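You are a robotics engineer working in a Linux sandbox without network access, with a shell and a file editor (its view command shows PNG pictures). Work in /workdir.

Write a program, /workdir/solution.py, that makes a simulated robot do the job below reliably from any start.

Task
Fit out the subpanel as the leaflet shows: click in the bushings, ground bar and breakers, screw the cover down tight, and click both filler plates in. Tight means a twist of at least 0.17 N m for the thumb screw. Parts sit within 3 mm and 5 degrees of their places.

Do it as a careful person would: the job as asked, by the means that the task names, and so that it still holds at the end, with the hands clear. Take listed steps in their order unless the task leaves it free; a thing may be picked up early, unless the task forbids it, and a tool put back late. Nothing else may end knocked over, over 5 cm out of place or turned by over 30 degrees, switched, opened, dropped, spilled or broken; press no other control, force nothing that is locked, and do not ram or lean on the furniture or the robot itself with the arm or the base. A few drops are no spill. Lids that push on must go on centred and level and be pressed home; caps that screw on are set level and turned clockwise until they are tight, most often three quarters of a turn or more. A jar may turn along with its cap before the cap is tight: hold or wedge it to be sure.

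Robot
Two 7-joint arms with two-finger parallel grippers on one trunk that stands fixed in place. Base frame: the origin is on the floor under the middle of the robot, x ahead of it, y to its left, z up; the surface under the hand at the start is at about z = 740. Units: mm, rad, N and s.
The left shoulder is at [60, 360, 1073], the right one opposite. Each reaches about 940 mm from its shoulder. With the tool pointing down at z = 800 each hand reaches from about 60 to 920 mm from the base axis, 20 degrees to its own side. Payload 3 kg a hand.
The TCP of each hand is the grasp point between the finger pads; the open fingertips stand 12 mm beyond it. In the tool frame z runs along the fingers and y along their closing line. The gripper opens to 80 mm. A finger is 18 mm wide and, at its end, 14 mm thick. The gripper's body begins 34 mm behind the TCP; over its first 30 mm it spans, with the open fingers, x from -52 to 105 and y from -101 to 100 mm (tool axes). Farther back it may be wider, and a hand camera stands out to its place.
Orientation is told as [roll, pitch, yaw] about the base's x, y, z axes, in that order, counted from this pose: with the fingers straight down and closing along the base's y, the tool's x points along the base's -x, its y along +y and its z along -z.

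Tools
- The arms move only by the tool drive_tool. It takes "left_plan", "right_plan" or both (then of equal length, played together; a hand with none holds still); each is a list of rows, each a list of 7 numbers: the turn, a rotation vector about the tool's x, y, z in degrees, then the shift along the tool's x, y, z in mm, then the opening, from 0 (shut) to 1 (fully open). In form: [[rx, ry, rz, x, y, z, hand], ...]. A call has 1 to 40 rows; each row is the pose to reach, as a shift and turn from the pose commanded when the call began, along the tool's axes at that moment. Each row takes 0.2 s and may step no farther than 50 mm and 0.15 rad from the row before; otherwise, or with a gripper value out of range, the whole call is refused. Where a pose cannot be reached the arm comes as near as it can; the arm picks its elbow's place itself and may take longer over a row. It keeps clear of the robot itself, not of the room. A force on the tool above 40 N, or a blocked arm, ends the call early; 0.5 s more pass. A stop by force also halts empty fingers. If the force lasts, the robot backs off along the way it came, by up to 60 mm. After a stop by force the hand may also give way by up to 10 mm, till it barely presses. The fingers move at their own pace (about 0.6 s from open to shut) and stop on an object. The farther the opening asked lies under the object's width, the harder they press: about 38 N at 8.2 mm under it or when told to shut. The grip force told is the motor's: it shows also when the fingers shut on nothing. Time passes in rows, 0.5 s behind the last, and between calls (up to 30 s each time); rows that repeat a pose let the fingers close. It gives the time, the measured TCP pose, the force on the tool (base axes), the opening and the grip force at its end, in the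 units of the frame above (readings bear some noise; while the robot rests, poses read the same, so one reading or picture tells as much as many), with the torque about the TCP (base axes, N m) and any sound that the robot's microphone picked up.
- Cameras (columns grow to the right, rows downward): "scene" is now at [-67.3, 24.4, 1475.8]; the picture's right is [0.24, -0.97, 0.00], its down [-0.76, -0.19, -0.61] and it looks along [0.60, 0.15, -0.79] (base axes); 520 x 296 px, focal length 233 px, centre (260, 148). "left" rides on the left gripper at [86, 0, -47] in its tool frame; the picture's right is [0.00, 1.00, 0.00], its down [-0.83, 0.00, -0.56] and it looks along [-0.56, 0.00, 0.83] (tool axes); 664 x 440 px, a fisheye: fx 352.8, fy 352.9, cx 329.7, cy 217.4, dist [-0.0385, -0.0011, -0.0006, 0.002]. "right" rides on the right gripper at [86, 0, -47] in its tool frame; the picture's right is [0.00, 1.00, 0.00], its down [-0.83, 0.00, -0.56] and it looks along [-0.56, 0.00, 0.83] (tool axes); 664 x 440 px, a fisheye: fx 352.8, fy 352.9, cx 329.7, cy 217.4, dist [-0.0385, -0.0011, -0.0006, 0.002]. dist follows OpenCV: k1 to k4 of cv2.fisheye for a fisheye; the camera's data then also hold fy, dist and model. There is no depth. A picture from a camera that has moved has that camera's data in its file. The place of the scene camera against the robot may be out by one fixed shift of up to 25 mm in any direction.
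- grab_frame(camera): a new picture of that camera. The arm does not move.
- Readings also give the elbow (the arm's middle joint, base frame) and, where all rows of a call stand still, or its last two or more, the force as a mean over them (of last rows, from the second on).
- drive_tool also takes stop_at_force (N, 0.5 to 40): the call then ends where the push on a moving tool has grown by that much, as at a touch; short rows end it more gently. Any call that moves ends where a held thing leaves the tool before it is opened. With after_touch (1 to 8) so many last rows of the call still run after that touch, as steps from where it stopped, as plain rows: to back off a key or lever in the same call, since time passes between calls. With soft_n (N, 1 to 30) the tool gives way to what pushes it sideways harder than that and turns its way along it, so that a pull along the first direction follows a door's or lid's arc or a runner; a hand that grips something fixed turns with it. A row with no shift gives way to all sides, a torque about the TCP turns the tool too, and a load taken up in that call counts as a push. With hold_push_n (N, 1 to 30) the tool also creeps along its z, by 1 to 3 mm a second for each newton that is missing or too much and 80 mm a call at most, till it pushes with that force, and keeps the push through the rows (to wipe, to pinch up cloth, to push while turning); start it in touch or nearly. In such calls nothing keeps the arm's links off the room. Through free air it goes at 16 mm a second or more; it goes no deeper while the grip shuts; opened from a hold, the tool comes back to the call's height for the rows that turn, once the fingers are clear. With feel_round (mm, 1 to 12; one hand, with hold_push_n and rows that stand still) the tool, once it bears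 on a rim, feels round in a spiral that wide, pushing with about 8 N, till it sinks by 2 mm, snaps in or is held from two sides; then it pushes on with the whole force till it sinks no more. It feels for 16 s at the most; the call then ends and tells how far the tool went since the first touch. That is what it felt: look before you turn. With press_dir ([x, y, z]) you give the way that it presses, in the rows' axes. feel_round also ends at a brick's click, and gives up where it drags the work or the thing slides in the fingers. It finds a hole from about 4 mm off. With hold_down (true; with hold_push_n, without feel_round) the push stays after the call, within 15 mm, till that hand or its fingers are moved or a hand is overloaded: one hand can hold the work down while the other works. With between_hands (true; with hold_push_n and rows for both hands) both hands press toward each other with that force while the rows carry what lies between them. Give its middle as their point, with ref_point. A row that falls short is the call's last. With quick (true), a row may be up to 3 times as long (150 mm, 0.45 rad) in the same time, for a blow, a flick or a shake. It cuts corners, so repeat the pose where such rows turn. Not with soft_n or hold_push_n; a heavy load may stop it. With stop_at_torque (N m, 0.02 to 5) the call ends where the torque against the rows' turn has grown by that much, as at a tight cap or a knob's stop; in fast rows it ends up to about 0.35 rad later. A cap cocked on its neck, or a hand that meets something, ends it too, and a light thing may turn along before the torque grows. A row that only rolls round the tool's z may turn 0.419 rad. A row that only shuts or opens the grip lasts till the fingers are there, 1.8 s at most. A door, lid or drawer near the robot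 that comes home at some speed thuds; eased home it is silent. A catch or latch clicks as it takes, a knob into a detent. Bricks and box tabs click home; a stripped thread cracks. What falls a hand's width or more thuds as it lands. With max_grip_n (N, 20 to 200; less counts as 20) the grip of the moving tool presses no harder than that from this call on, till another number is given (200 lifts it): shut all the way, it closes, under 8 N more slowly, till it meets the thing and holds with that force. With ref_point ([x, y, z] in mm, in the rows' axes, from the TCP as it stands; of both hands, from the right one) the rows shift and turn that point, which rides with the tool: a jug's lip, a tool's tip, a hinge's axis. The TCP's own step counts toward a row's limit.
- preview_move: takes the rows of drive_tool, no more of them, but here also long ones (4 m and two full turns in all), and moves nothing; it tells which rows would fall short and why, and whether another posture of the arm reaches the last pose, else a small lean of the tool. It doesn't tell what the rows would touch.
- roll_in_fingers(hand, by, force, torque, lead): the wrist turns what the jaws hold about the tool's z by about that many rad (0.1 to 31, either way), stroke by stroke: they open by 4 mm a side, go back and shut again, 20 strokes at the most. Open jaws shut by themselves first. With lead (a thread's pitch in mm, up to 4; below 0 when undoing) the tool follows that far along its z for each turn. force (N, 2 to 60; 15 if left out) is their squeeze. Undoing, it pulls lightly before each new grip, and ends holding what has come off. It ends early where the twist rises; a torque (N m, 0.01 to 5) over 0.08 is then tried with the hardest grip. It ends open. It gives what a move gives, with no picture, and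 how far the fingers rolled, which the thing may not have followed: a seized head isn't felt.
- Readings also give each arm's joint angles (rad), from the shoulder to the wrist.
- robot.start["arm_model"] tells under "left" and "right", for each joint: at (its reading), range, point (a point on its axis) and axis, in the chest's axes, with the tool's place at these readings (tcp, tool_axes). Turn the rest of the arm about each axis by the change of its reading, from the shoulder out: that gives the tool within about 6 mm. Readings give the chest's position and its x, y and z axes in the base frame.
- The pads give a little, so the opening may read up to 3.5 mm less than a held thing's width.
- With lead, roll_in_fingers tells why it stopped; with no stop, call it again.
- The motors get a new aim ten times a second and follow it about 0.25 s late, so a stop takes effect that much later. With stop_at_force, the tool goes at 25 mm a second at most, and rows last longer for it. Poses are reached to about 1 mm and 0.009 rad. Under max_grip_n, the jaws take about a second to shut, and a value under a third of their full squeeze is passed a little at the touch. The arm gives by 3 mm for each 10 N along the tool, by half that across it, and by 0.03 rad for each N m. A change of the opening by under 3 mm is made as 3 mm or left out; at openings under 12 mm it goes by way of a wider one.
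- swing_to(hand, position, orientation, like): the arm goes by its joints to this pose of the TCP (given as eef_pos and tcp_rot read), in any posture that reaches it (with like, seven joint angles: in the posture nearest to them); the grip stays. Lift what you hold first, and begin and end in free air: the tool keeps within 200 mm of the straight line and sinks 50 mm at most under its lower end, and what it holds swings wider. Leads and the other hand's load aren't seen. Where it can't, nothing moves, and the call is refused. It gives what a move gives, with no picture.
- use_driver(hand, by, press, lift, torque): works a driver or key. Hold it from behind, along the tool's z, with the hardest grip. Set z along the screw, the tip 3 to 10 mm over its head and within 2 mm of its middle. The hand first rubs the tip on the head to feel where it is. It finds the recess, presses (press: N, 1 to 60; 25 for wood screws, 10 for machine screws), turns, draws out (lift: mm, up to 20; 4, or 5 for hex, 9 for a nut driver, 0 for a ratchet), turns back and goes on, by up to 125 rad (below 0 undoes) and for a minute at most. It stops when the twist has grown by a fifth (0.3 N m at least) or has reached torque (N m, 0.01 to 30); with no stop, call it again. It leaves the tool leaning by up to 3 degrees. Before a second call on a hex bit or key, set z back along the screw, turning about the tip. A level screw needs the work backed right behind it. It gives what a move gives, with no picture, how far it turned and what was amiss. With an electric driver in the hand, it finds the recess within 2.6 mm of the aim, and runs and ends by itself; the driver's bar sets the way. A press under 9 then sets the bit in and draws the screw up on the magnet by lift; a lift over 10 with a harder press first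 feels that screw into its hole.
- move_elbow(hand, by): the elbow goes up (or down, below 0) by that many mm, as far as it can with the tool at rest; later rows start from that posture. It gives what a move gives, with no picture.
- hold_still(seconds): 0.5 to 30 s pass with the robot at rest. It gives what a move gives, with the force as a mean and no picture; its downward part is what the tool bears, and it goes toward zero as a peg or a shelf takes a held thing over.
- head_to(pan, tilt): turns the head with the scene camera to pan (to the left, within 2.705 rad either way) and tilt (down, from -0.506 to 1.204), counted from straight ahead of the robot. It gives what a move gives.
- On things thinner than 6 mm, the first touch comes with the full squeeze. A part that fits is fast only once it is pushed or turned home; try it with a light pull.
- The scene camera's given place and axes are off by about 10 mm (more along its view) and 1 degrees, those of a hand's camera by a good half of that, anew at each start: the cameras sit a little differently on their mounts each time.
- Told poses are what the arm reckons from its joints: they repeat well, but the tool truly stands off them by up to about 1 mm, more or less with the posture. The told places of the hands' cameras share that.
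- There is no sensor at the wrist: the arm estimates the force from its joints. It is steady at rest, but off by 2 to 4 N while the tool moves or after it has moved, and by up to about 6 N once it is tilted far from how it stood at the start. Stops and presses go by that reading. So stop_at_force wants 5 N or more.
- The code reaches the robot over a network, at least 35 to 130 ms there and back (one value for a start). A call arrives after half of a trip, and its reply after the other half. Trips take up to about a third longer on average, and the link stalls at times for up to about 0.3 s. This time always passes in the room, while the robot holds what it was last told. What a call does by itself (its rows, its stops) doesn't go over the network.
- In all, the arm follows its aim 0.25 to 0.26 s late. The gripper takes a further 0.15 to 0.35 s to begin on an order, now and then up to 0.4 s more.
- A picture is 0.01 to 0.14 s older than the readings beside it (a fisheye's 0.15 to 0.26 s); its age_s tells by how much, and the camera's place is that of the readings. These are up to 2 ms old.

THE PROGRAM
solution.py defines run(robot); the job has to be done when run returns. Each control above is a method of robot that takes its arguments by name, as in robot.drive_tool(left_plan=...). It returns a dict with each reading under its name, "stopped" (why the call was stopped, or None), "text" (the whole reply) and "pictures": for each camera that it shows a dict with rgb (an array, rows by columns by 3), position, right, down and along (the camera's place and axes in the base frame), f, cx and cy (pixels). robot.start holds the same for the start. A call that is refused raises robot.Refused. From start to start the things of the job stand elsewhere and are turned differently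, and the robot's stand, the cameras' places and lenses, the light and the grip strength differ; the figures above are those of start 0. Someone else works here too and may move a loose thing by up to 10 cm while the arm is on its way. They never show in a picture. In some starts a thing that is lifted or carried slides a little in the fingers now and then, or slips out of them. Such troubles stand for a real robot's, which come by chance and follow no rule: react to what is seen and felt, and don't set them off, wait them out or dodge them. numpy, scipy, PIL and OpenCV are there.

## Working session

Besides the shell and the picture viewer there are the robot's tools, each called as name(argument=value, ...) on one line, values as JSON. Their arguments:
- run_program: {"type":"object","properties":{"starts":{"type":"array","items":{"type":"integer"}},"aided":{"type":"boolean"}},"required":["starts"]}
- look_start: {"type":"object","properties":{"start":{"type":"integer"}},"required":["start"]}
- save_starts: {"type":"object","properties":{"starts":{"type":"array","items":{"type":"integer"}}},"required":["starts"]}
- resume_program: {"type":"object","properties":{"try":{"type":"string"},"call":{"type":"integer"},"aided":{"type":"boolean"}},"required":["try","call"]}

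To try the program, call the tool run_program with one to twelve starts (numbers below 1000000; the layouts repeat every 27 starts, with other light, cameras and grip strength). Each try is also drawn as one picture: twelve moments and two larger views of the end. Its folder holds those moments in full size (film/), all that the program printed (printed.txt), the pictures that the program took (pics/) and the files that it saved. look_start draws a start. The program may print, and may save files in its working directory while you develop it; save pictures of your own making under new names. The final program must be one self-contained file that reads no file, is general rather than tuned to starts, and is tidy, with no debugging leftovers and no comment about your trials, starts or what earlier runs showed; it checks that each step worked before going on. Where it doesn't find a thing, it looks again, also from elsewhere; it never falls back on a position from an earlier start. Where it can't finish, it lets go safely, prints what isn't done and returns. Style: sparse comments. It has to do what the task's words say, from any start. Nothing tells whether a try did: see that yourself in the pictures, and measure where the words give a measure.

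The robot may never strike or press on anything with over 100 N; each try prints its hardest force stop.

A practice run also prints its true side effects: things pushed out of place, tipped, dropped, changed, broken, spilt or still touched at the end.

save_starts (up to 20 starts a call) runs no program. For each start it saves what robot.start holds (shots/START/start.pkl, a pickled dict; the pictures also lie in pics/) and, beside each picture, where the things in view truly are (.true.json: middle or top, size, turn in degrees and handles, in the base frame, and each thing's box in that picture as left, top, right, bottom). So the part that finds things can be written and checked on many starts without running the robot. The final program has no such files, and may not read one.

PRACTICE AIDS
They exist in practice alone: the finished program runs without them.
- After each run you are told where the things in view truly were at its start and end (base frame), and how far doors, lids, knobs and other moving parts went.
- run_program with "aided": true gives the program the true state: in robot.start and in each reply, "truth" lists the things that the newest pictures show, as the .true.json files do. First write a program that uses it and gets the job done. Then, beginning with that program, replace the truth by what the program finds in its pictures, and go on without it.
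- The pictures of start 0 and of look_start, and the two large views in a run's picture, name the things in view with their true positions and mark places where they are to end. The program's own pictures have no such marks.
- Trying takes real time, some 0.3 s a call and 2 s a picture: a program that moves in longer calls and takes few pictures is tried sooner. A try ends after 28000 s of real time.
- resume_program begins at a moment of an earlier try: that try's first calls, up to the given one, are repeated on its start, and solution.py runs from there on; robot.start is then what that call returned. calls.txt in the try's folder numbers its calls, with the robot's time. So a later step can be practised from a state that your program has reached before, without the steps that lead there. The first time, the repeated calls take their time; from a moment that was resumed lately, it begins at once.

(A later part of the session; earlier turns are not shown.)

```bash
cd /workdir; cat src/a_core.py src/b_models.py
```

```text
"""Fits out a subpanel: bushings, ground bar, breakers, cover, thumb screws and filler plates."""
import collections
import dataclasses
import functools
import itertools

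import cv2
import numpy as np
from scipy import ndimage
from scipy.optimize import least_squares
from scipy.spatial import ConvexHull
from scipy.spatial.transform import Rotation

X, Y, Z = np.eye(3)
DOWN = np.diag([-1.0, 1.0, -1.0])
DEG = np.pi / 180
TABLE_Z = 740.0


class Trouble(Exception):
    """A step went wrong in a way that a new look and a new plan may mend."""


# ---------------------------------------------------------------- poses

def unit(v):
    v = np.asarray(v, float)
    return v / (np.linalg.norm(v, axis=-1, keepdims=True) + 1e-12)


def pose(R=None, p=(0, 0, 0)):
    T = np.eye(4)
    if R is not None:
        T[:3, :3] = R
    T[:3, 3] = p
    return T


def shift(*p):
    return pose(None, p if len(p) == 3 else p[0])


def turn(axis, angle=1.0):
    return pose(Rotation.from_rotvec(np.asarray(axis, float) * angle).as_matrix())


def twist(v):
    return pose(Rotation.from_rotvec(v[:3]).as_matrix(), v[3:])


def about(point, T):
    return shift(point) @ T @ shift(-np.asarray(point))


def inv(T):
    return np.linalg.inv(T)


def apply(T, points):
    return np.asarray(points, float) @ np.swapaxes(T[..., :3, :3], -1, -2) + (
        T[..., None, :3, 3] if T.ndim > 2 else T[:3, 3])


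def rotvec(T):
    return Rotation.from_matrix(T[..., :3, :3]).as_rotvec()


def apart(A, B):
    """Distance and angle between two poses."""
    return np.linalg.norm(A[:3, 3] - B[:3, 3]), np.linalg.norm(rotvec(inv(A) @ B))


def raised(T, height):
    return shift(0, 0, height) @ T


# ---------------------------------------------------------------- arm kinematics

class Kinematics:
    def __init__(self, model, chest):
        self.at = np.array(model["at"])
        self.low, self.high = np.array(model["range"]).T
        self.points = apply(chest, model["point"])
        self.axes = unit(np.array(model["axis"]) @ chest[:3, :3].T)
        self.tool = chest @ pose(Rotation.from_matrix(np.array(model["tool_axes"]).T).as_matrix(), model["tcp"])
        self.cross = np.cross(np.eye(3), self.axes[:, None])
        self.sense = np.sign(self.axes[0, 2])

    def forward(self, q):
        """Tool poses, joint points and joint axes for a batch of postures."""
        n = len(q)
        R, p = np.tile(np.eye(3), (n, 1, 1)), np.zeros((n, 3))
        points, axes = np.zeros((n, 7, 3)), np.zeros((n, 7, 3))
        for j, K in enumerate(self.cross):
            points[:, j], axes[:, j] = R @ self.points[j] + p, R @ self.axes[j]
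            a = (q[:, j] - self.at[j])[:, None, None]
            R = R @ (np.eye(3) + np.sin(a) * K + (1 - np.cos(a)) * (K @ K))
            p = points[:, j] - R @ self.points[j]
        T = np.tile(np.eye(4), (n, 1, 1))
        T[:, :3, :3], T[:, :3, 3] = R @ self.tool[:3, :3], R @ self.tool[:3, 3] + p
        return T, points, axes

    def refine(self, goals, q, steps=25, roll_freely=False):
        """Damped least squares from the given postures. Returns the postures and which reach their goal."""
        q = q.copy()
        low, high = self.low + 0.12, self.high - 0.12
        low[3] = 0.50
        for step in range(steps + 1):
            T, points, axes = self.forward(q)
            error = np.c_[(goals[:, :3, 3] - T[:, :3, 3]) / 300,
                          rotvec(goals[:, :3, :3] @ T[:, :3, :3].transpose(0, 2, 1))]
            size = np.linalg.norm(error, axis=1)
            if step == steps or np.all(size < 1e-3):
                break
            J = np.concatenate([np.cross(axes, T[:, None, :3, 3] - points) / 300, axes], axis=2)
            free = np.clip(np.minimum(q - low, high - q) / 0.25, 0.04, 1) * [1, 1, 0.3, 1, 1, 1, 1]
            JW = J * free[:, :, None]
            damping = (1e-4 + 0.05 * size ** 2)[:, None, None] * np.eye(6)
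            move = (JW @ np.linalg.solve(J.transpose(0, 2, 1) @ JW + damping, error[:, :, None]))[:, :, 0]
            q += move * np.minimum(1, 0.5 / (np.abs(move).max(1, keepdims=True) + 1e-9))
            if roll_freely:
                q[:, :6] = np.clip(q[:, :6], low[:6], high[:6])
            else:
                q = np.clip(q, low, high)
        if roll_freely:
            middle = (low[6] + high[6]) / 2
            q[:, 6] = (q[:, 6] - middle + np.pi) % (2 * np.pi) - np.pi + middle
        return q, (size < 4e-3) & (q[:, 6] >= low[6]) & (q[:, 6] <= high[6])

    def may_reach(self, goals):
        return np.linalg.norm(goals[:, :3, 3] - 207 * goals[:, :3, 2] - self.points[0], axis=1) < 812

    def solve(self, goals):
        """Elbow-up postures for a batch of tool poses, and which of them were found."""
        goals = np.asarray(goals).reshape(-1, 4, 4)
        best, found = np.tile(self.at, (len(goals), 1)), np.zeros(len(goals), bool)
        flange = goals[:, :3, 3] - 207 * goals[:, :3, 2] - self.points[0]
        for swivel, wrist in ((0, 0), (0.8, 0.8), (-0.8, -0.8), (0.4, -1.5), (-0.4, 1.5)):
            todo = np.flatnonzero(self.may_reach(goals) & ~found)
            if not len(todo):
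                break
            q = np.tile([0, 0.3, swivel, 1.9, wrist, 0.9, 0.0], (len(todo), 1))
            q[:, 0] = self.sense * np.arctan2(flange[todo, 1], flange[todo, 0]) - 0.6 * swivel
            T, _, axes = self.forward(q)
            want, have = goals[todo, :3, 0], T[:, :3, 0]
            q[:, 6] = np.arctan2((np.cross(have, want) * axes[:, 6]).sum(1), (have * want).sum(1))
            q, ok = self.refine(goals[todo], q, roll_freely=True)
            ok &= (self.forward(q)[1][:, 3, 2] > self.points[0, 2] - 130) & (np.abs(q[:, 2]) < 1.9)
            best[todo[ok]], found[todo[ok]] = q[ok], True
        return best, found

    def balls(self, q):
        """Spheres that cover the forearm and wrist, as centres (n, k, 3) and radii (k)."""
        T, points, axes = self.forward(q)
        elbow, wrist, side = points[:, 3], points[:, 5], axes[:, 5]
        flange = T[:, :3, 3] - 207 * T[:, :3, 2]
        centres = [elbow, 0.7 * elbow + 0.3 * wrist, 0.35 * elbow + 0.65 * wrist, wrist + 50 * side,
                   wrist - 50 * side, flange, flange + 60 * T[:, :3, 2]]
        return np.stack(centres, axis=1), np.array([100, 85, 95, 62, 62, 60, 52.0])


# ---------------------------------------------------------------- shapes

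class Solid:
    """A convex piece with one look, its bounding planes and points along its edges."""

    def __init__(self, corners, look, spacing=3.0, facing=None):
        self.corners, self.look, self.facing = np.asarray(corners, float), look, facing
        hull = ConvexHull(self.corners)
        self.faces = self.corners[hull.simplices]
        self.planes = np.unique(hull.equations.round(6), axis=0)
        rows = []
        for f, (simplex, neighbours) in enumerate(zip(hull.simplices, hull.neighbors)):
            for k, g in enumerate(neighbours):
                n, m = hull.equations[f, :3], hull.equations[g, :3]
                if g > f and n @ m < 0.9999:
                    a, b = self.corners[np.delete(simplex, k)]
                    count = max(1, round(np.linalg.norm(b - a) / spacing))
                    rows += [[a + (b - a) * (i + 0.5) / count, unit(b - a), n, m] for i in range(count)]
        self.edges = np.array(rows)

    def depth(self, points):
        """How far outside the points lie (negative inside)."""
        return (points @ self.planes[:, :3].T + self.planes[:, 3]).max(-1)

    def span(self, origin, direction):
        """Where lines enter and leave the solid; a line misses if it leaves first."""
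        rate = direction @ self.planes[:, :3].T
        rate = np.where(np.abs(rate) < 1e-9, 1e-9, rate)
        t = -(origin @ self.planes[:, :3].T + self.planes[:, 3]) / rate
        return np.where(rate < 0, t, -np.inf).max(-1), np.where(rate > 0, t, np.inf).min(-1)

    def skin(self, spacing):
        """The corners, and points about that far apart on the faces."""
        points = []
        for a, b, c in self.faces:
            n = int(2 * max(np.linalg.norm(e) for e in (a - b, b - c, c - a)) / spacing) + 1
            points += [a + (b - a) * i / n + (c - a) * j / n for i in range(n + 1) for j in range(n + 1 - i)]
        points = np.array(points)
        return np.vstack([self.corners, points[np.unique(np.rint(points / spacing), axis=0, return_index=True)[1]]])


def both(size):
    return (-size, size) if np.isscalar(size) else size


def slab(x, y, z, look="dark", **options):
    return Solid(list(itertools.product(both(x), both(y), both(z))), look, **options)


def drum(radius, z, look="dark", x=0.0, sides=24):
    ring = np.arange(sides) * 2 * np.pi / sides
    return Solid([(x + radius * np.cos(a), radius * np.sin(a), h) for a in ring for h in z], look)


def circle(radius, x, y, z, count=12):
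    """Points and tangents along a round mark on a top face."""
    return [((x + radius * np.cos(a), y + radius * np.sin(a), z), (-np.sin(a), np.cos(a), 0))
            for a in np.arange(count) * 2 * np.pi / count]


@dataclasses.dataclass(eq=False)
class Shape:
    name: str
    look: str
    solids: list
    rests: list = ()       # turns that lay it down in other ways than upright
    count: int = 1
    symmetry: int = 1      # like positions in a turn about z
    pinches: list = ()     # where jaws can close on it: middle, closing line, width, degrees it lines up by itself
    marks: list = ()       # edges of colour on faces that look along z
    flips: list = ()       # turns that keep the outline, but move the badge
    badge: tuple = ()      # points, the way they face, and a measure of their colour

    def __post_init__(self):
        self.corners = np.vstack([s.corners for s in self.solids])
        self.middle = (self.corners.min(0) + self.corners.max(0)) / 2
        self.radius = np.linalg.norm(self.corners - self.middle, axis=1).max()
        self.round = self.symmetry > 2
        self.alike = np.array([turn(Z, 2 * np.pi * k / self.symmetry) for k in range(self.symmetry)])
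        self.marks = np.array(self.marks, float).reshape(-1, 2, 3)
        self.rests = [self.settled(R @ shift(-self.middle), 0) for R in (np.eye(4), *self.rests)]

    def settled(self, T, z):
        return raised(T, z - apply(T, self.corners)[:, 2].min())

    def depth(self, points):
        return np.min([s.depth(points) for s in self.solids], axis=0)

    def shown(self, T):
        """The solids whose look can be relied on; bare metal mirrors the table, except on top."""
        return [s for s in self.solids if s.look != "mirror" and (s.facing is None or T[2, :3] @ s.facing > 0.6)]

    def skin(self):
        return np.vstack([s.skin(max(5.0, self.radius / 12)) for s in self.solids])


def chroma(colours):
    return 1 - colours.min(-1) / (colours.max(-1) + 12)


def greenness(colours):
    return colours @ [-3, 3, 0] / (colours.sum(-1) + 30)


def coolness(colours):
    return colours @ [-3, 0, 3] / (colours.sum(-1) + 30)


def breaker_shape(name, half, count):
    solids = [slab(half, 38, (0, 41)), slab(half, 21, (41, 53)), slab(half - 2.5, 4.5, (53, 66), "toggle")]
    pinches = [((0, 0, 48), Y, 42, 15)] + [((0, y, 20.5), Z, 41, 20) for y in (-32, 32)]
    pinches += [((0, y, z), X, 2 * half, 35) for y, z in ((0, 40), (0, 25), (-25, 30), (25, 30))]
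    label = np.array([(x * (half - 4), y, 53.3) for x in (-1, 0, 1) for y in (-18, -15, -12, -9)])
    rests = [turn(Y, 90 * DEG), turn(Y, -90 * DEG), turn(X, 90 * DEG), turn(X, -90 * DEG)]
    return Shape(name, "dark", solids, rests, count, pinches=pinches, flips=[turn(Z, np.pi)], badge=(label, Z, chroma))


def bar_shape():
    screws = np.arange(-45, 46, 15)
    solids = [slab(55, 5, (0, 14), "mirror"), *(drum(3.5, (14, 16), "mirror", x, 8) for x in screws),
              slab(55, 5, (13.5, 14), "pale", facing=Z), slab(55, 5, (0, 0.5), "pale", facing=-Z),
              slab(55, (4.5, 5), (0, 14), "pale", facing=Y), slab(55, (-5, -4.5), (0, 14), "pale", facing=-Y)]
    pinches = [((x, 0, 8), line, width, 45) for x in screws for line, width in ((Y, 10), (Z, 16))]
    return Shape("ground bar", "pale", solids, [turn(X, 90 * DEG), turn(X, np.pi)], 1, 2, pinches,
                 marks=[mark for x in screws for mark in circle(3.5, x, 0, 16.01, 8)],
                 flips=[about((0, 0, 7), turn(X, np.pi))],
                 badge=(np.array([(x, 0, 16.01) for x in screws]), None, greenness))


CORNERS = [(-144, 83), (144, -83), (144, 83), (-144, -83)]
KNOCKOUTS = [(x, 71) for x in (-90, -30, 30, 90)]
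SLOTS = np.arange(12) * 19 - 104.5


def box_shape():
    marks = [((x + 9.5, y, 27), Y) for x in SLOTS[[1, 3, 4, 5, 6, 7, 8, 9]] for y in (-52.5, -51, -49.5, -48)]
    marks += [mark for x, y in KNOCKOUTS for mark in circle(11, x, y, 10.5, 16)]
    marks += [mark for x, y in CORNERS for mark in circle(3.5, x, y, 69.01)]
    return Shape("box", "grey", [slab(160, 100, (0, 69), "grey", spacing=6), slab(176, 11, (0, 2.5), "mirror")], marks=marks)


NARROW, WIDE = breaker_shape("breaker", 9, 6), breaker_shape("double breaker", 18.5, 2)
BAR, BOX = bar_shape(), box_shape()
BUSHING = Shape("bushing", "pale", [drum(13.7, (6, 23), "pale"), drum(10.5, (0, 6), "pale"), drum(7, (0, 23), "hole")],
                [turn(X, np.pi), turn(X, 90 * DEG)], 4, 24, [((0, 0, 15), X, 27.4, 25)])
SCREW = Shape("thumb screw", "dark", [drum(12, (18, 30)), drum(7, (14, 18), "grey", sides=12),
                                      drum(2.5, (0, 14), "grey", sides=8)],
              [turn(X, np.pi), turn(X, 90 * DEG)], 4, 24, [((0, 0, 24), X, 24, 25)],
              flips=[about((0, 0, 24), turn(Y, np.pi))],
              badge=(np.array([(0, 0, z) for z in (5, 8, 11, 14, 16)]), None, coolness))
FILLER = Shape("filler plate", "dark", [slab(9, 24, (5.5, 7.5)), slab(8.5, 21, (0, 5.5)), slab(2.5, 12, (7.5, 21.5))],
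               [turn(Y, 115 * DEG), turn(Y, 85 * DEG), turn(Y, np.pi)], 2, 2,
               [((0, 0, 15), Y, 24, 10), ((0, 0, 15), X, 5, 50), ((0, 0, 5), Y, 48, 18), ((0, 0, 5), X, 18, 40)])
COVER = Shape("cover", "grey", [slab(164, 104, (0, 10), "grey", spacing=6), slab(114.5, 22, (0, 10), "hole", spacing=9),
                                slab(40, (-51, -37), (10, 38))],
              marks=[mark for x, y in CORNERS for mark in circle(3.5, x, y, 10.01)])
PARTS = [WIDE, NARROW, BAR, BUSHING, SCREW, FILLER]


class Thing:
    def __init__(self, shape, T, colour=None, share=1.0):
        self.shape, self.T, self.colour, self.share = shape, T, colour, share

    @property
    def middle(self):
        return apply(self.T, self.shape.middle)

    @property
    def name(self):
        return f"{self.colour} {self.shape.name}" if self.colour else self.shape.name

    def depth(self, points):
        return self.shape.depth(apply(inv(self.T), points))

    def overlaps(self, other, by=3.0):
        if np.linalg.norm(self.middle - other.middle) > self.shape.radius + other.shape.radius:
            return False
        return any(b.depth(apply(a.T, np.vstack([a.shape.skin, a.shape.middle]))).min() < -by
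                   for a, b in ((self, other), (other, self)))


# The hand in its tool frame: body, the block behind it, camera, camera stalk and wrist.
HAND = [Solid([(x * half, y * 101, z) for x in (-1, 1) for y in (-1, 1) for half, z in ((21, -34), (27, -60), (27, -110))],
              "hand"),
        slab((-52, -20), 17, (-82, -44)), slab((78, 110), 16, (-82, -47)),
        Solid([(x, y, z + dz) for x, z in ((26, -94), (80, -70)) for y in (-12, 12) for dz in (-12, 12)], "hand"),
        drum(45, (-170, -100), sides=12)]


@functools.lru_cache(None)
def finger_solids(gap):
    solids = []
    for side in (1, -1):
        for sections in (((12, 9, 14), (-6, 9, 14)), ((-6, 9, 14), (-20, 10.5, 26), (-40, 10.5, 26))):
            solids.append(Solid([(x * half, side * (gap / 2 + y), z) for z, half, thick in sections
                                 for x in (-1, 1) for y in (0, thick)], "finger", 10))
    return solids
```

```bash
cd /workdir; cat src/c_vision.py
```

```text
# ---------------------------------------------------------------- pictures

CAMERA = pose(Rotation.from_matrix([[0, -0.8272, -0.562], [1, 0, 0], [0, -0.562, 0.8272]]).as_matrix(), (86, 0, -47))


def sample(image, pixels, border=0):
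    flat = np.asarray(pixels, np.float32).reshape(-1, pixels.shape[-2] if pixels.ndim > 2 else 1, 2)
    values = cv2.remap(image, flat, None, cv2.INTER_LINEAR, borderValue=border)
    return values.reshape(pixels.shape[:-1] + image.shape[2:])


def grow(mask, radius):
    disc = cv2.getStructuringElement(cv2.MORPH_ELLIPSE, (2 * abs(radius) + 1,) * 2)
    return (cv2.dilate if radius > 0 else cv2.erode)(mask.astype(np.uint8), disc) > 0


class View:
    """A hand camera's fisheye picture, its place, and which pixels look like what."""

    def __init__(self, picture, tool, gap, mount):
        self.rgb = np.asarray(picture["rgb"])
        axes = Rotation.from_matrix(np.c_[picture["right"], picture["down"], picture["along"]])
        self.told = pose(axes.as_matrix(), picture["position"])
        self.focal = np.array([picture["f"], picture["fy"]])
        self.centre = np.array([picture["cx"], picture["cy"]])
        self.dist = np.array(picture["dist"])
        self.tool, self.gap = tool, gap
        self.mount(mount)
        self.classify()

    def mount(self, correction):
        self.T = self.told @ twist(correction)
        self.eye = self.T[:3, 3]

    def stretch(self, angle):
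        k, a2 = self.dist, angle * angle
        return 1 + a2 * (k[0] + a2 * (k[1] + a2 * (k[2] + a2 * k[3])))

    def project(self, points):
        q = (points - self.eye) @ self.T[:3, :3]
        r = np.hypot(q[..., 0], q[..., 1]) + 1e-9
        angle = np.minimum(np.arctan2(r, q[..., 2]), 1.6)
        return q[..., :2] * (angle * self.stretch(angle) / r)[..., None] * self.focal + self.centre

    def on_plane(self, pixels, z):
        d = (pixels - self.centre) / self.focal
        angle = seen = np.hypot(d[:, 0], d[:, 1]) + 1e-9
        for _ in range(6):
            angle = seen / self.stretch(angle)
        rays = np.c_[d * (np.sin(angle) / seen)[:, None], np.cos(angle)] @ self.T[:3, :3].T
        return self.eye + rays * ((z - self.eye[2]) / rays[:, 2:])

    def cover(self, solids, T):
        """The pixels that the solids take up."""
        mask = np.zeros(self.rgb.shape[:2], np.uint8)
        for solid in solids:
            pixels = self.project(apply(T, np.vstack([solid.corners, solid.edges[::2, 0]])))
            cv2.fillConvexPoly(mask, cv2.convexHull((pixels * 8).astype(np.int32)), 1, shift=3)
        return mask > 0

    def classify(self):
        image = cv2.GaussianBlur(self.rgb.astype(np.float32), (0, 0), 0.7)
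        rows, columns = np.indices(image.shape[:2])
        self.valid = np.hypot(columns - self.centre[0], rows - self.centre[1]) < 1.02 * self.focal[0]
        self.valid[:2] = self.valid[-2:] = self.valid[:, :2] = self.valid[:, -2:] = False
        self.valid &= ~grow(self.cover(finger_solids(round(self.gap)), self.tool), 14)
        r, g, b = np.moveaxis(image, 2, 0)
        total = r + g + b
        warmth = (r - b) / (total + 10)
        yellowness = (2 * g - r - b) / (total + 10)
        brown = self.valid & (warmth > 0.09) & (warmth < 0.3) & (np.abs(yellowness) < 0.07)
        usual, tint, self.level = 0.17, 0.0, 330.0
        if brown.sum() > 3000:
            usual, tint, self.level = (np.median(values[brown]) for values in (warmth, yellowness, total))
        warm = warmth > usual - 0.07 + np.clip(0.55 - total / self.level, 0, 0.3) * 0.4
        toggle = (warmth > usual + 0.12) | warm & (yellowness > tint + 0.06) & (total > 0.6 * self.level)
        toggle |= (chroma(image) > 0.3) & ((g > 1.15 * r) | (b > 1.25 * r))
        toggle |= warm & grow(grow(grow(grow(toggle, -1), 1), 5), -5)
        self.looks = {
            "table": warm & ~toggle,
            "bare": grow(warm & ~toggle, -1),
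            "toggle": toggle,
            "dark": ~warm & ~toggle & (total < 0.7 * self.level),
            "pale": ~warm & ((total > 0.7 * self.level) & ~toggle | (g > 1.1 * r) & (g > 1.1 * b)),
            "grey": ~warm,
        }
        for mask in self.looks.values():
            mask &= self.valid
        self.image = image * (330 / self.level)


class Grid:
    """Square cells over a part of the table."""

    def __init__(self, low, high, cell):
        self.low, self.cell = np.asarray(low, float)[:2], cell
        self.shape = tuple(np.ceil((np.asarray(high)[:2] - self.low) / cell).astype(int) + 1)

    @functools.lru_cache(8)
    def points(self, z):
        xy = np.moveaxis(np.indices(self.shape), 0, -1) * self.cell + self.low
        return np.dstack([xy, np.full(self.shape, z)])

    def place(self, i, j):
        return self.low + self.cell * np.array([i, j])

    def read(self, values, points):
        index = np.rint((points[..., :2] - self.low) / self.cell).astype(int)
        return values[np.clip(index[..., 0], 0, self.shape[0] - 1), np.clip(index[..., 1], 0, self.shape[1] - 1)]


def peak(scores):
    """The best score's place, to a fraction of a cell, or None if it lies on the border."""
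    i, j = np.unravel_index(scores.argmax(), scores.shape)
    if min(i, j) == 0 or i == scores.shape[0] - 1 or j == scores.shape[1] - 1:
        return None
    lines = scores[i - 1:i + 2, j], scores[i, j - 1:j + 2]
    return np.array([i, j]) + [0.5 * (a - c) / (a - 2 * b + c - 1e-9) for a, b, c in lines]


def match_table(views, grid, reach, half=16):
    """Patches of the table's grain that two views share: rows of both views' numbers and pixels."""
    grain, clear = [], []
    for view in views:
        pixels = view.project(grid.points(TABLE_Z))
        grey = np.log(sample(view.image, pixels).sum(2) + 10)
        grain.append(cv2.GaussianBlur(grey, (0, 0), 1.0) - cv2.GaussianBlur(grey, (0, 0), 4.5))
        bare = sample(view.looks["table"].astype(np.float32), pixels) > 0.5
        bare &= np.linalg.norm(grid.points(TABLE_Z)[..., :2] - view.eye[:2], axis=2) < 1.3 * (view.eye[2] - TABLE_Z)
        clear.append(grow(bare & (np.abs(grain[-1]) < 0.08), -half - 7))
    rows, edge = [], half + reach
    for a, b in itertools.combinations(range(len(views)), 2):
        shared = (clear[a] & clear[b])[edge:-edge:half, edge:-edge:half]
        for i, j in np.argwhere(shared) * half + edge:
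            scores = cv2.matchTemplate(grain[b][i - edge:i + edge + 1, j - edge:j + edge + 1],
                                       grain[a][i - half:i + half + 1, j - half:j + half + 1], cv2.TM_CCOEFF_NORMED)
            found = peak(scores)
            if found is not None and scores.max() > 0.7:
                here, there = grid.place(i, j), grid.place(*(found - reach + (i, j)))
                rows.append([a, b, *views[a].project(np.r_[here, TABLE_Z]), *views[b].project(np.r_[there, TABLE_Z])])
    return np.array(rows).reshape(-1, 6)


def calibrate(views, grid):
    """How the camera really sits on its hand, from the table's grain in overlapping views."""
    correction = np.zeros(6)
    for reach in (24, 8, 5):
        rows = match_table(views, grid, reach)

        def misfit(guess):
            ends = np.zeros((2, len(rows), 3))
            for k, view in enumerate(views):
                view.mount(guess)
                for side in (0, 1):
                    mine = rows[:, side] == k
                    ends[side, mine] = view.on_plane(rows[mine, 2 + 2 * side:4 + 2 * side], TABLE_Z)
            return np.r_[(ends[0] - ends[1])[:, :2].ravel(), guess / [0.02, 0.02, 0.02, 10, 10, 10]]

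        fit = least_squares(misfit, correction, loss="cauchy", f_scale=reach / 10, x_scale="jac")
        correction = fit.x
        error = np.median(np.abs(misfit(correction)))
    return correction, len(rows), error


# ---------------------------------------------------------------- fitting shapes to pictures

def hidden_by(solids, eye, points):
    """Which points lie behind the solids as seen from the eye."""
    hidden = np.zeros(len(points), bool)
    for solid in solids:
        enter, leave = solid.span(eye, points - eye)
        hidden |= enter < np.minimum(leave, 1)
    return hidden


def outline(shape, T, eye):
    """Points on a shape's outline and on its marks as seen from the eye, the directions across them,
    and which of them are marks."""
    eye = apply(inv(T), eye)
    solids = shape.shown(T)
    p, tangent = shape.marks.transpose(1, 0, 2)
    seen = unit(eye - p)[:, 2] > 0.35
    if shape is BOX:
        rim = p + (eye - p) * ((69 - p[:, 2]) / (eye[2] - p[:, 2]))[:, None]
        seen &= (np.abs(rim[:, :2]) < (155, 95)).all(1)
    points, across = [p[seen]], [unit(np.cross(tangent, p - eye))[seen]]
    for solid in solids:
        if solid.look != shape.look:
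            continue
        p, tangent, n, m = solid.edges.transpose(1, 0, 2)
        rim = ((p - eye) * n).sum(1) * ((p - eye) * m).sum(1) < 0
        p, out = p[rim], unit(np.cross(tangent[rim], p[rim] - eye))
        out *= np.sign((out * (n + m)[rim]).sum(1))[:, None]
        bare = ~hidden_by([s for s in solids if s is not solid], eye, eye + 2 * (p + 0.7 * out - eye))
        points.append(p[bare])
        across.append(out[bare])
    points = np.vstack(points)
    return apply(T, points), np.vstack(across) @ T[:3, :3].T, np.arange(len(points)) < seen.sum()


def find_edges(shape, T, view, reach, taken):
    """For each point of the outline: the point, the direction across, how far that way the picture has
    the edge (nan if it has none), the size of a pixel there, and whether anything is in the way."""
    points, across, mark = outline(shape, T, view.eye)
    if len(points):
        seen = (sample(view.valid.view(np.uint8), view.project(points)) > 0) & (~mark | (reach <= 4))
        points, across, mark = points[seen], across[seen], mark[seen] | (shape is BAR)
    if not len(points):
        return np.zeros((0, 9))
    pixel = np.linalg.norm(points - view.eye, axis=1) / view.focal[0]
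    count = int(reach / (0.5 * pixel.mean())) + 8
    offsets = 0.5 * pixel[:, None] * np.arange(-count, count + 1)
    pixels = view.project(points[:, None] + offsets[..., None] * across[:, None])
    change = np.gradient(ndimage.gaussian_filter1d(sample(view.image, pixels), 1.0, axis=1), axis=1)
    rise = np.where(mark[:, None], np.linalg.norm(change, axis=2) / 3, change[..., 0] - change[..., 2])
    table = sample(view.looks["table"].view(np.uint8), pixels) > 0
    inside = sample(view.looks["grey"].view(np.uint8), pixels) > 0
    covered = sample(taken[view].view(np.uint8), pixels)[:, count] > 0
    crest = np.zeros(rise.shape, bool)
    crest[:, 5:-5] = ((rise[:, 5:-5] >= rise[:, 4:-6]) & (rise[:, 5:-5] > rise[:, 6:-4])
                      & (mark[:, None] | table[:, 10:] & inside[:, :-10]))
    merit = rise * crest / (1 + (offsets / (reach + pixel[:, None])) ** 2)
    k, rows = np.clip(merit.argmax(1), 1, 2 * count - 1), np.arange(len(points))
    a, b, c = rise[rows, k - 1], rise[rows, k], rise[rows, k + 1]
    found = offsets[rows, k] + 0.25 * pixel * (a - c) / np.minimum(a - 2 * b + c, -1e-6)
    return np.c_[points, across, np.where(crest[rows, k] & (b > 1.0) & ~covered, found, np.nan), pixel, covered]


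PLANAR, LEVEL, FREE = np.eye(6)[:, 2:5], np.eye(6)[:, 2:], np.eye(6)


def fit(shape, T, taken, freedom=PLANAR, reaches=(6, 3, 1.5)):
    """Moves a shape till its outline lies on the edges in the views, which map to the pixels that other
    things take up. Returns the pose and the share of the outline that then lies on an edge."""
    share = 0.0
    for reach in reaches:
        rows = np.vstack([np.zeros((0, 9))] + [find_edges(shape, T, view, reach, taken) for view in taken])
        good = rows[np.isfinite(rows[:, 6])]
        if len(good) < 8:
            return T, 0.0
        middle, gap, pixel = apply(T, shape.middle), good[:, 6], good[:, 7]
        A = np.c_[np.cross(good[:, :3] - middle, good[:, 3:6]), good[:, 3:6]] @ freedom
        steady = freedom.T @ np.diag([shape.radius ** 2] * 3 + [1] * 3) @ freedom * (8 if shape.round else 1)
        A, steady = np.c_[A, pixel], np.pad(steady * 0.3, (0, 1)) + np.diag([0] * len(steady) + [30])
        step = np.zeros(A.shape[1])
        for scale in (1, 0.7, 0.5, 0.35, 0.35):
            weight = 1 / (1 + ((gap - A @ step) / (scale * max(reach * 0.6, 1.2))) ** 2) ** 2 / (0.3 + pixel) ** 2
            step = np.linalg.solve(A.T @ (A * weight[:, None]) + steady, A.T @ (weight * gap))
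        T = about(middle, twist(freedom @ step[:-1])) @ T
        share = np.sum(np.abs(gap - A @ step) < 0.5 + 0.7 * pixel) / np.sum(1 - 0.8 * rows[:, 8])
    return T, share


def agreement(shape, T, taken):
    """How much of the views a shape explains that nothing else does (mm² a view), which share
    of its pixels that is, and which share shows bare table."""
    sums = np.zeros(4)
    solids = shape.shown(T)
    main = [s for s in solids if s.look == shape.look]
    for view, other in taken.items():
        eye = apply(inv(T), view.eye)
        masks = {shape.look: view.cover(main, T)}
        for solid in solids:
            if solid.look != shape.look:
                mask = view.cover([solid], T)
                if solid.look != "hole" and hidden_by(main, eye, solid.corners).mean() > 0.7:
                    mask &= ~masks[shape.look]
                masks[shape.look] &= ~mask
                masks[solid.look] = mask | masks.get(solid.look, False)
        area = (np.linalg.norm(eye - shape.middle) / view.focal[0]) ** 2
        for look, mask in masks.items():
            if look != "hole":
                at = np.flatnonzero(mask & view.valid)
                free = ~other.flat[at]
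                stress = 3 if look == "toggle" else 1
                sums += area * stress * np.array([len(at), free.sum(), (view.looks[look].flat[at] & free).sum(),
                                                  (view.looks["bare"].flat[at] & free).sum()])
    whole, free, new, bare = sums
    free = 0.75 * free + 0.25 * whole + 1e-6
    return (new - 2 * bare) / max(len(taken), 1), new / free, bare / free


def taken_by(things, views):
    """For each view, the pixels that the things take up."""
    taken = {view: np.zeros(view.valid.shape, bool) for view in views}
    for view, thing in itertools.product(views, things):
        way = thing.middle - view.eye
        if way @ view.T[:3, 2] > 0.2 * np.linalg.norm(way):
            taken[view] |= view.cover(thing.shape.solids, thing.T)
    return {view: grow(mask, 2) for view, mask in taken.items()}


def views_of(taken, thing, most=7):
    """The nearest of the views that look down on a thing and have much of it clear."""
    points, merit = apply(thing.T, thing.shape.skin[::5]), {}
    for view, other in taken.items():
        way = view.eye - thing.middle
        if np.hypot(*way[:2]) < 1.5 * way[2]:
            clear = sample((view.valid & ~other).view(np.uint8), view.project(points)).mean()
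            if clear > 0.3:
                merit[view] = clear / np.linalg.norm(way)
    return {view: taken[view] for view in sorted(merit, key=merit.get, reverse=True)[:most]}


def badge_score(shape, T, taken):
    """How strongly the views show the badge's colour where this pose puts it, and on how much ground."""
    points, facing, measure = shape.badge
    total = weights = 1e-9
    for view, other in taken.items():
        eye, pixels = apply(inv(T), view.eye), view.project(apply(T, points))
        weight = (sample((view.valid & ~other).view(np.uint8), pixels) > 0) * (300 / np.linalg.norm(eye)) ** 2
        weight *= ~hidden_by([s for s in shape.solids if s.look != "grey"], eye, points)
        if facing is not None:
            weight *= np.clip(unit(eye - points) @ facing - 0.15, 0, 1)
        total, weights = total + weight @ measure(sample(view.image, pixels)), weights + weight.sum()
    return total / weights, weights / len(points)


def toggle_colour(thing, views):
    """The name of a breaker's toggle colour, or None if too little of it shows."""
    toggle = [s for s in thing.shape.solids if s.look == "toggle"]
    pixels = np.vstack([view.image[view.cover(toggle, thing.T) & grow(view.looks["toggle"], -1)] for view in views])
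    if len(pixels) < 8:
        return None
    r, g, b = np.median(pixels / pixels.sum(1, keepdims=True), axis=0)
    if b > max(r, g):
        return "blue"
    if g > 1.15 * r:
        return "green"
    if thing.shape is WIDE:
        return "orange"
    return "red" if g - b < 0.35 * (r - b) else "yellow"


def inspect(thing, taken):
    """Settles what an outline leaves open: which way round a thing lies, and a breaker's colour."""
    shape = thing.shape
    if shape.round and abs(thing.T[2, 2]) < 0.9:
        thing.T = thing.T @ turn(Z, -np.arctan2(thing.T[2, 0], thing.T[2, 1]))
    foot = apply(thing.T, shape.corners)[:, 2].min()
    for flip in shape.flips:
        other = shape.settled(thing.T @ flip, foot)
        if abs(other[2, 3] - (thing.T @ flip)[2, 3]) < 2.5:
            (now, ground), (then, other_ground) = (badge_score(shape, T, taken) for T in (thing.T, other))
            if other_ground > 0.05 and then > (now + 0.02 if ground > 0.05 else 0.2):
                thing.T = other
            elif ground > 0.05 > other_ground and now < 0.05 and shape is BAR:
                thing.T = other
    if shape in (NARROW, WIDE):
        thing.colour = toggle_colour(thing, taken) or thing.colour


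# ---------------------------------------------------------------- finding things

def votes(views, points, masks):
    """For points in space: the weight of the views that show them (first mask), and the share with each
    further mask set."""
    sums = 0
    for view in views:
        way = view.eye - points
        steep = np.hypot(way[..., 0], way[..., 1]) < 1.5 * way[..., 2]
        layers = np.dstack(masks(view)).astype(np.float32)
        weight = steep * 300 / np.linalg.norm(way, axis=-1)
        sums = sums + sample(layers * layers[..., :1], view.project(points)) * weight[..., None]
    return sums[..., 0], *np.moveaxis(sums[..., 1:] / (sums[..., :1] + 0.2), -1, 0)


LEVELS = {"dark": (4, 13, 25, 45), "grey": (4, 13, 25, 45), "pale": (5, 9.5, 13.5, 21)}


@functools.lru_cache(None)
def templates(shape, cell):
    """For each way of resting: the poses at the origin, their sections at the levels, and the same with a rim."""
    n = int(shape.radius / cell) + 4
    cells = np.stack([Grid((-n * cell,) * 2, (n * cell,) * 2, cell).points(z) for z in LEVELS[shape.look]], axis=2)
    sets = []
    for rest in shape.rests:
        points = apply(inv(rest), cells)
        depth = shape.depth(points)
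        inside = (depth < 0).astype(np.float32)
        for solid in shape.solids:
            if solid.look in ("toggle", "hole"):
                inside[solid.depth(points) < 0.5] = 0
        rimmed = inside - np.float32(0.25) * ((depth > 0.7 * cell) & (depth < 2.2 * cell))
        yaws = np.arange(0, 360, 360 if shape.round and abs(rest[2, 2]) > 0.9 else 10 if shape.radius < 55 else 5)
        warps = [cv2.getRotationMatrix2D((n, n), float(yaw), 1) for yaw in yaws]
        sets.append(([turn(Z, yaw * DEG) @ rest for yaw in yaws],
                     *([cv2.warpAffine(layers, M, (2 * n + 1,) * 2) for M in warps] for layers in (inside, rimmed))))
    return n, sets


def candidates(shape, evidence, grid, window):
    """Resting poses, within a window of the grid, in which the shape fills what the views leave uncarved."""
    n, sets = templates(shape, grid.cell)
    rows, columns = window
    crop = np.pad(evidence, ((n, n), (n, n), (0, 0)))[rows.start:rows.stop + 2 * n, columns.start:columns.stop + 2 * n]
    found = []
    for poses, insides, rimmed in sets:
        volume = insides[0].sum()
        if evidence[window].clip(0).sum() < 0.3 * volume:
            continue
        scores = np.array([cv2.matchTemplate(crop, kernel, cv2.TM_CCORR) for kernel in rimmed])
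        least = (0.2 if shape is BAR else 0.4) * volume
        tops = (scores == ndimage.maximum_filter(scores, (5, 7, 7), mode="wrap")) & (scores > least)
        for k, i, j in np.argwhere(tops):
            if (crop[i:i + 2 * n + 1, j:j + 2 * n + 1] * insides[k]).sum() > 0.4 * least:
                T = shift(*grid.place(rows.start + i, columns.start + j), TABLE_Z) @ poses[k]
                found.append((scores[k, i, j], Thing(shape, T)))
    return found


def detect(views, grid, shapes, known, allowed):
    """The things of these shapes that rest on the grid's part of the table, besides the known ones."""
    taken = taken_by(known, views)
    options, things = [], []
    for look in sorted({shape.look for shape in shapes}):
        layers = []
        for z in LEVELS[look]:
            _, bare, alike = votes(views, grid.points(TABLE_Z + z),
                                   lambda view: (view.valid & ~taken[view], view.looks["table"], view.looks[look]))
            carved = (1.5 if look == "pale" else 3) * np.clip(2.5 * bare - 0.15, 0, 1)
            layers.append(np.minimum(1, 2.2 * alike) * allowed - carved)
        evidence = np.dstack(layers).astype(np.float32)
        blobs = ndimage.label(grow(grow(evidence[..., :3].max(2) > 0.45, -1), 4))[0]
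        for window, shape in itertools.product(ndimage.find_objects(blobs), shapes):
            options += candidates(shape, evidence, grid, window) if shape.look == look else []
    options.sort(key=lambda option: -option[0])

    def accept(thing):
        if agreement(thing.shape, thing.T, views_of(taken, thing))[1] > 0.45:
            if not any(thing.overlaps(other) for other in known + things):
                things.append(thing)
                for view, mask in taken_by([thing], views).items():
                    taken[view] |= mask
                options[:] = [c for c in options if thing.depth(c[1].middle) > 0]

    doubtful = []
    while options:
        top, first = options[0]
        rivals = [c for c in options if c[0] > 0.45 * top
                  and np.linalg.norm((c[1].middle - first.middle)[:2]) < 0.6 * first.shape.radius][:16]
        options[:] = [c for c in options if c not in rivals]
        seen_in, merits = views_of(taken, first), {}
        for _, thing in rivals if len(seen_in) > 1 else ():
            if agreement(thing.shape, thing.T, dict(list(seen_in.items())[:3]))[1] < 0.3:
                continue
            thing.T, thing.share = fit(thing.shape, thing.T, seen_in, reaches=(2.5 * grid.cell, 1.5 * grid.cell, 1.5))
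            gain, new, bare = agreement(thing.shape, thing.T, seen_in)
            if DEBUG: print('   ', thing.name, thing.T[2, :3], thing.middle, round(thing.share, 2), round(gain), round(new, 2), round(bare, 2))
            if thing.share > 0.33 and new > 0.45 and bare < 0.17 and grid.read(allowed, thing.middle):
                if not any(thing.overlaps(other) for other in known + things):
                    merits[thing] = gain * thing.share ** 1.5
        if merits and max(merits, key=merits.get).share > 0.5:
            accept(max(merits, key=merits.get))
        else:
            doubtful += merits
    for thing in sorted(doubtful, key=lambda t: -t.share - t.shape.radius / 300):
        accept(thing)
    for thing in things:
        polish(thing, views, known + things)
    return things


def polish(thing, views, things):
    """Fits a thing again among its neighbours, and lets it lean or stand higher if the views insist."""
    near = [t for t in things if t is not thing and np.linalg.norm(t.middle - thing.middle) < t.shape.radius + 150]
    seen_in = views_of(taken_by(near, views), thing)
    if not seen_in:
        return
    thing.T, thing.share = fit(thing.shape, thing.T, seen_in, reaches=(3, 1.5))
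    if thing.shape in PARTS and thing.share < 0.85:
        T, share = fit(thing.shape, thing.T, seen_in, FREE, (5, 4, 3, 2, 1.5))
        moved = apply(T, thing.shape.corners)[:, 2] - apply(thing.T, thing.shape.corners)[:, 2]
        if share > thing.share + 0.12 and moved.max() > 2.5 and moved.min() > -2.5:
            thing.T, thing.share = T, share
    inspect(thing, seen_in)
DEBUG=0
```

```bash
cd /workdir; cat src/d_arm.py src/e_scene.py
```

```text
# ---------------------------------------------------------------- arms

class Lost(Trouble):
    """What a hand held has slipped out of it."""

    def __init__(self, arm):
        super().__init__(f"the {arm.thing.name} slipped out of the {arm.side} hand")
        self.arm = arm


class Arm:
    """One arm with its latest readings. Moves are reckoned from the measured pose."""

    def __init__(self, robot, side):
        self.robot, self.side, self.sign = robot, side, 1 if side == "left" else -1
        chest = pose(np.array(robot.start["chest axes"]).T, robot.start["chest position"])
        self.kinematics = Kinematics(robot.start["arm_model"][side], chest)
        self.mount, self.offset, self.opening = np.zeros(6), np.zeros(3), 80.0
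        self.thing, self.hold, self.width = None, None, 0.0
        self.clicked = False
        self.read(robot.start)

    def read(self, reply):
        def value(name):
            return np.array(reply[f"{self.side}_{name}"], float)
        self.T = pose(Rotation.from_euler("xyz", value("tcp_rot")).as_matrix() @ DOWN, value("eef_pos"))
        self.q, self.gap, self.force = value("joint angles"), float(value("finger_gap")), value("wrist_force")
        self.stopped, self.text = reply.get("stopped"), reply.get("text", "")
        self.clicked |= any("snap" in line or "click" in line for line in self.text.splitlines() if "heard" in line)
        if self.thing and self.opening == 0 and not self.holds(self.width):
            raise Lost(self)

    def holds(self, width):
        return max(0.5 * width, width - 5) < self.gap < width + 2.5

    def send(self, rows, **options):
        """Plays poses given in the tool's present frame."""
        plan = [[*(rotvec(T) / DEG).tolist(), *T[:3, 3].tolist(), float(np.clip(self.opening / 80, 0, 1))] for T in rows]
        self.read(self.robot.drive_tool(**{f"{self.side}_plan": plan}, **options))

    def step(self, move, stride=40.0, **options):
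        """A straight move given in the tool's frame; False if something stopped it."""
        vector = np.r_[rotvec(move), move[:3, 3]]
        count = int(np.ceil(max(np.linalg.norm(vector[3:]) / stride, np.linalg.norm(vector[:3]) / 0.12, 1)))
        self.send([twist(vector * (k + 1) / min(count, 40)) for k in range(min(count, 40))], **options)
        return not self.stopped

    def go(self, goal, stride=40.0, **options):
        return self.step(inv(self.T) @ goal, stride, **options)

    def rise(self, height, stride=40.0, **options):
        return self.go(raised(self.T, height), stride, **options)

    def settle(self, goal):
        for _ in range(3):
            self.go(goal, 25)
            if np.all(np.array(apart(self.T, goal)) < (0.45, 0.005)):
                break

    def lower(self, goal):
        """Goes to a pose with care; False if it met something on the way."""
        for _ in range(2):
            if self.go(goal, 10, stop_at_force=8) or apart(self.T, goal)[0] < 2.5:
                return apart(self.T, goal)[0] < 4
        return False

    def feel(self, depth, force=5):
        """Goes down till it touches, and stays there with a light push. Returns whether it touched."""
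        if self.rise(-depth, 1.5, stop_at_force=force):
            return False
        self.rise(-2.5)
        return True

    def set_fingers(self, opening, **options):
        self.opening = opening
        self.send([np.eye(4)], **options)

    def swing(self, goal, q):
        angles = Rotation.from_matrix(goal[:3, :3] @ DOWN).as_euler("xyz")
        self.read(self.robot.swing_to(hand=self.side, position=goal[:3, 3].tolist(), orientation=angles.tolist(),
                                      like=np.asarray(q).tolist()))

    def look(self):
        self.read(self.robot.hold_still(seconds=0.5))
        picture = self.robot.grab_frame(camera=self.side)["pictures"][self.side]
        picture = dict(picture, position=np.array(picture["position"]) - self.offset)
        return View(picture, self.T, self.gap, self.mount)

    def calibrate(self, views):
        self.offset = np.mean([view.told[:3, 3] - (view.tool @ CAMERA)[:3, 3] for view in views], axis=0)
        for view in views:
            view.told[:3, 3] -= self.offset
            view.mount(np.zeros(6))
        self.mount = calibrate(views, Grid((200, -750), (1000, 850), 1.5))[0]


# ---------------------------------------------------------------- the scene

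class Relief:
    """Heights above the table, over a grid."""

    def __init__(self, grid, heights=None):
        self.grid = grid
        self.heights = np.zeros(grid.shape, np.float32) if heights is None else heights.astype(np.float32)

    def add(self, solids, T):
        for solid in solids:
            corners = (apply(T, solid.corners)[:, :2] - self.grid.low) / self.grid.cell
            low = np.clip(np.floor(corners.min(0)).astype(int), 0, self.grid.shape)
            high = np.clip(np.ceil(corners.max(0)).astype(int) + 1, 0, self.grid.shape)
            window = np.s_[low[0]:high[0], low[1]:high[1]]
            xy = np.moveaxis(np.mgrid[window], 0, -1) * self.grid.cell + self.grid.low
            enter, leave = solid.span(apply(inv(T), np.insert(xy, 2, TABLE_Z, axis=2)), T[2, :3])
            self.heights[window] = np.maximum(self.heights[window], np.where(enter < leave, leave, 0))
        return self

    def with_things(self, things):
        for thing in things:
            self.add([s for s in thing.shape.solids if s.look != "hole"], thing.T)
        return self

    def on(self, grid):
        rows, columns = (np.rint(np.arange(n) * grid.cell / self.grid.cell).astype(int).clip(0, m - 1)
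                         for n, m in zip(grid.shape, self.grid.shape))
        return Relief(grid, self.heights[np.ix_(rows, columns)])

    def widened(self, margin):
        n = 2 * int(np.ceil(margin / self.grid.cell)) + 1
        disc = np.hypot(*(np.indices((n, n)) - n // 2)) <= n / 2
        heights = np.where(self.heights > 0, self.heights + 0.7 * margin, 0).astype(np.float32)
        return Relief(self.grid, cv2.dilate(heights, disc.astype(np.uint8)))

    def clearance(self, points):
        """How far the lowest of each set of points stands above the relief."""
        return (points[..., 2] - TABLE_Z - self.grid.read(self.heights, points)).min(-1)


FINE, TABLE, COARSE = (Grid((190, -760), (1100, 860), cell) for cell in (1, 2, 4))
HOLDER = slab(101, 18, (0, 20))


def find_holder(views):
    """The wooden screw holder, which differs from the table only in being lighter."""
    grid = Grid(TABLE.low, (1000, 640), 4)
    _, light = votes(views, grid.points(TABLE_Z + 20),
                     lambda view: (view.valid, view.looks["table"] & (view.image.sum(2) > 420)))
    cells = Grid((-120, -120), (120, 120), grid.cell).points(10)
    best, found = 0.45, None
    for yaw in np.arange(0, 180, 3) * DEG:
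        depth = HOLDER.depth(apply(turn(Z, -yaw), cells))
        inside, rim = depth < 0, (depth > 3) & (depth < 14)
        scores = cv2.filter2D(light.astype(np.float32), -1, np.float32(inside / inside.sum() - rim / rim.sum()))
        if scores.max() > best:
            best = scores.max()
            found = shift(*grid.place(*np.unravel_index(scores.argmax(), scores.shape)), TABLE_Z) @ turn(Z, yaw)
    return found


class Scene:
    """What stands where: the box, the loose things, those already fitted, and other obstacles."""

    def __init__(self):
        self.box, self.loose, self.fitted = None, [], []
        self.fixed = Relief(TABLE, np.clip(2 * (TABLE.points(0)[..., 0] - 790), 75, 280))
        self.open = np.ones(TABLE.shape, bool)

    @property
    def things(self):
        return [self.box] * bool(self.box) + self.fitted + self.loose

    def find_large(self, views):
        """Finds the box and the cover, and takes whatever else hides much of the table as an obstacle."""
        grid = Grid((230, -560), (950, 850), 5)
        found = detect(views, grid, [BOX, COVER], [], np.ones(grid.shape, bool))
        box, cover = (max((t for t in found if t.shape is shape), key=lambda t: t.share, default=None)
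                      for shape in (BOX, COVER))
        if not box or not cover:
            return False
        self.box, self.loose = box, [cover]
        taken = taken_by([cover], views)
        box.T = max((box.T, box.T @ turn(Z, np.pi)), key=lambda T: fit(BOX, T, views_of(taken, box), reaches=(2,))[1])
        polish(box, views, [cover])
        _, bare, dark = votes(views, TABLE.points(TABLE_Z),
                              lambda view: (view.valid, view.looks["table"], view.looks["dark"]))
        hidden = (bare < 0.3) & (Relief(TABLE).with_things(self.things).heights == 0)
        large = cv2.morphologyEx(np.pad(hidden, 20, mode="edge").astype(np.uint8), cv2.MORPH_OPEN, np.ones((55, 55)))
        large = large[20:-20, 20:-20] > 0
        large |= grow(large, 14) & grow(grow(hidden & (dark < 0.5), -3), 3)
        self.open = ~grow(large, 3) & (np.hypot(*(np.abs(TABLE.points(0)[..., :2]) - (60, 360)).T).T < 930)
        # The leaflet leans back from its front edge; other things at the back are no taller than a carton.
        front = cv2.morphologyEx(large.astype(np.uint8), cv2.MORPH_OPEN, np.ones((1, 150))) > 0
        behind = np.cumsum(large, axis=0) * TABLE.cell
        sloping = (front & (behind < 50)).any(0)
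        self.fixed = Relief(TABLE, large * np.clip(2 * behind + 12, np.where(sloping, 0, 95), np.where(sloping, 280, 110)))
        holder = find_holder(views)
        if holder is not None:
            self.fixed.add([HOLDER], holder)
        return True

    def confirm(self, thing, views):
        """Fits a thing to new views. Returns whether they bear it out, or None if they hardly show it."""
        seen_in = views_of(taken_by([t for t in self.things if t is not thing], views), thing)
        if not seen_in:
            return None
        T, share = fit(thing.shape, thing.T, seen_in, reaches=(6, 4, 2.5, 1.5))
        _, new, bare = agreement(thing.shape, T, seen_in)
        if share < 0.45 or new < 0.45 or bare > 0.13:
            return False
        thing.T, thing.share = T, max(share, 0.51)
        inspect(thing, seen_in)
        return True

    def find_parts(self, views, centre=None, radius=170):
        """Checks the loose things and looks for those that lack, everywhere or round a place."""
        low, high = np.array((210, -700)), np.array((1010, 700))
        if centre is not None:
            low, high = np.maximum(low, centre[:2] - radius), np.minimum(high, centre[:2] + radius)
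        for thing in list(self.loose):
            if np.all((low < thing.middle[:2]) & (thing.middle[:2] < high)):
                if thing.share <= 0.5 or self.confirm(thing, views) is False:
                    self.loose.remove(thing)
        lacking = self.lacking()
        if COVER.name in lacking:
            grid = Grid(low - 100, high + 150, 5)
            self.loose += detect(views, grid, [COVER], self.things, np.ones(grid.shape, bool))[:1]
        if lacking:
            grid = Grid(low, high, 2)
            self.loose += detect(views, grid, PARTS, self.things, TABLE.read(self.open, grid.points(0)))
        if not self.lacking():
            self.loose = [t for t in self.loose if t.share > 0.5]

    def lacking(self):
        """The names of the parts that are neither fitted nor found."""
        have = collections.Counter(t.name for t in self.things if t.share > 0.5)
        return list((NEEDED - have).elements())

    def doubtful(self, views):
        """Places that want a closer look: poor fits, and table that no view has shown and no thing explains."""
        _, bare = votes(views, TABLE.points(TABLE_Z + 6), lambda view: (view.valid, view.looks["table"]))
        sure = [t for t in self.things if t.share > 0.5]
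        explained = Relief(TABLE).with_things(sure).widened(2).heights > 0
        hidden = grow(grow((bare < 0.25) & grow(self.open, -8) & ~explained, -2), 2)
        hidden[:25], hidden[-50:], hidden[:, :60], hidden[:, -90:] = False, False, False, False
        labels, count = ndimage.label(hidden)
        blobs = sorted((TABLE.points(TABLE_Z)[labels == k + 1] for k in range(count)), key=len, reverse=True)
        return [t.middle for t in self.loose if t.share <= 0.5] + [b.mean(0) for b in blobs if len(b) > 25]


BREAKERS = [("orange", WIDE, (0, 1)), ("green", WIDE, (2, 3)), ("red", NARROW, (4,)), ("yellow", NARROW, (5,)),
            ("blue", NARROW, (6,)), ("red", NARROW, (7,)), ("yellow", NARROW, (8,)), ("blue", NARROW, (9,))]
NEEDED = collections.Counter([f"{colour} {shape.name}" for colour, shape, _ in BREAKERS]
                             + [BUSHING.name, SCREW.name] * 4 + [BAR.name, COVER.name] + [FILLER.name] * 2)
```

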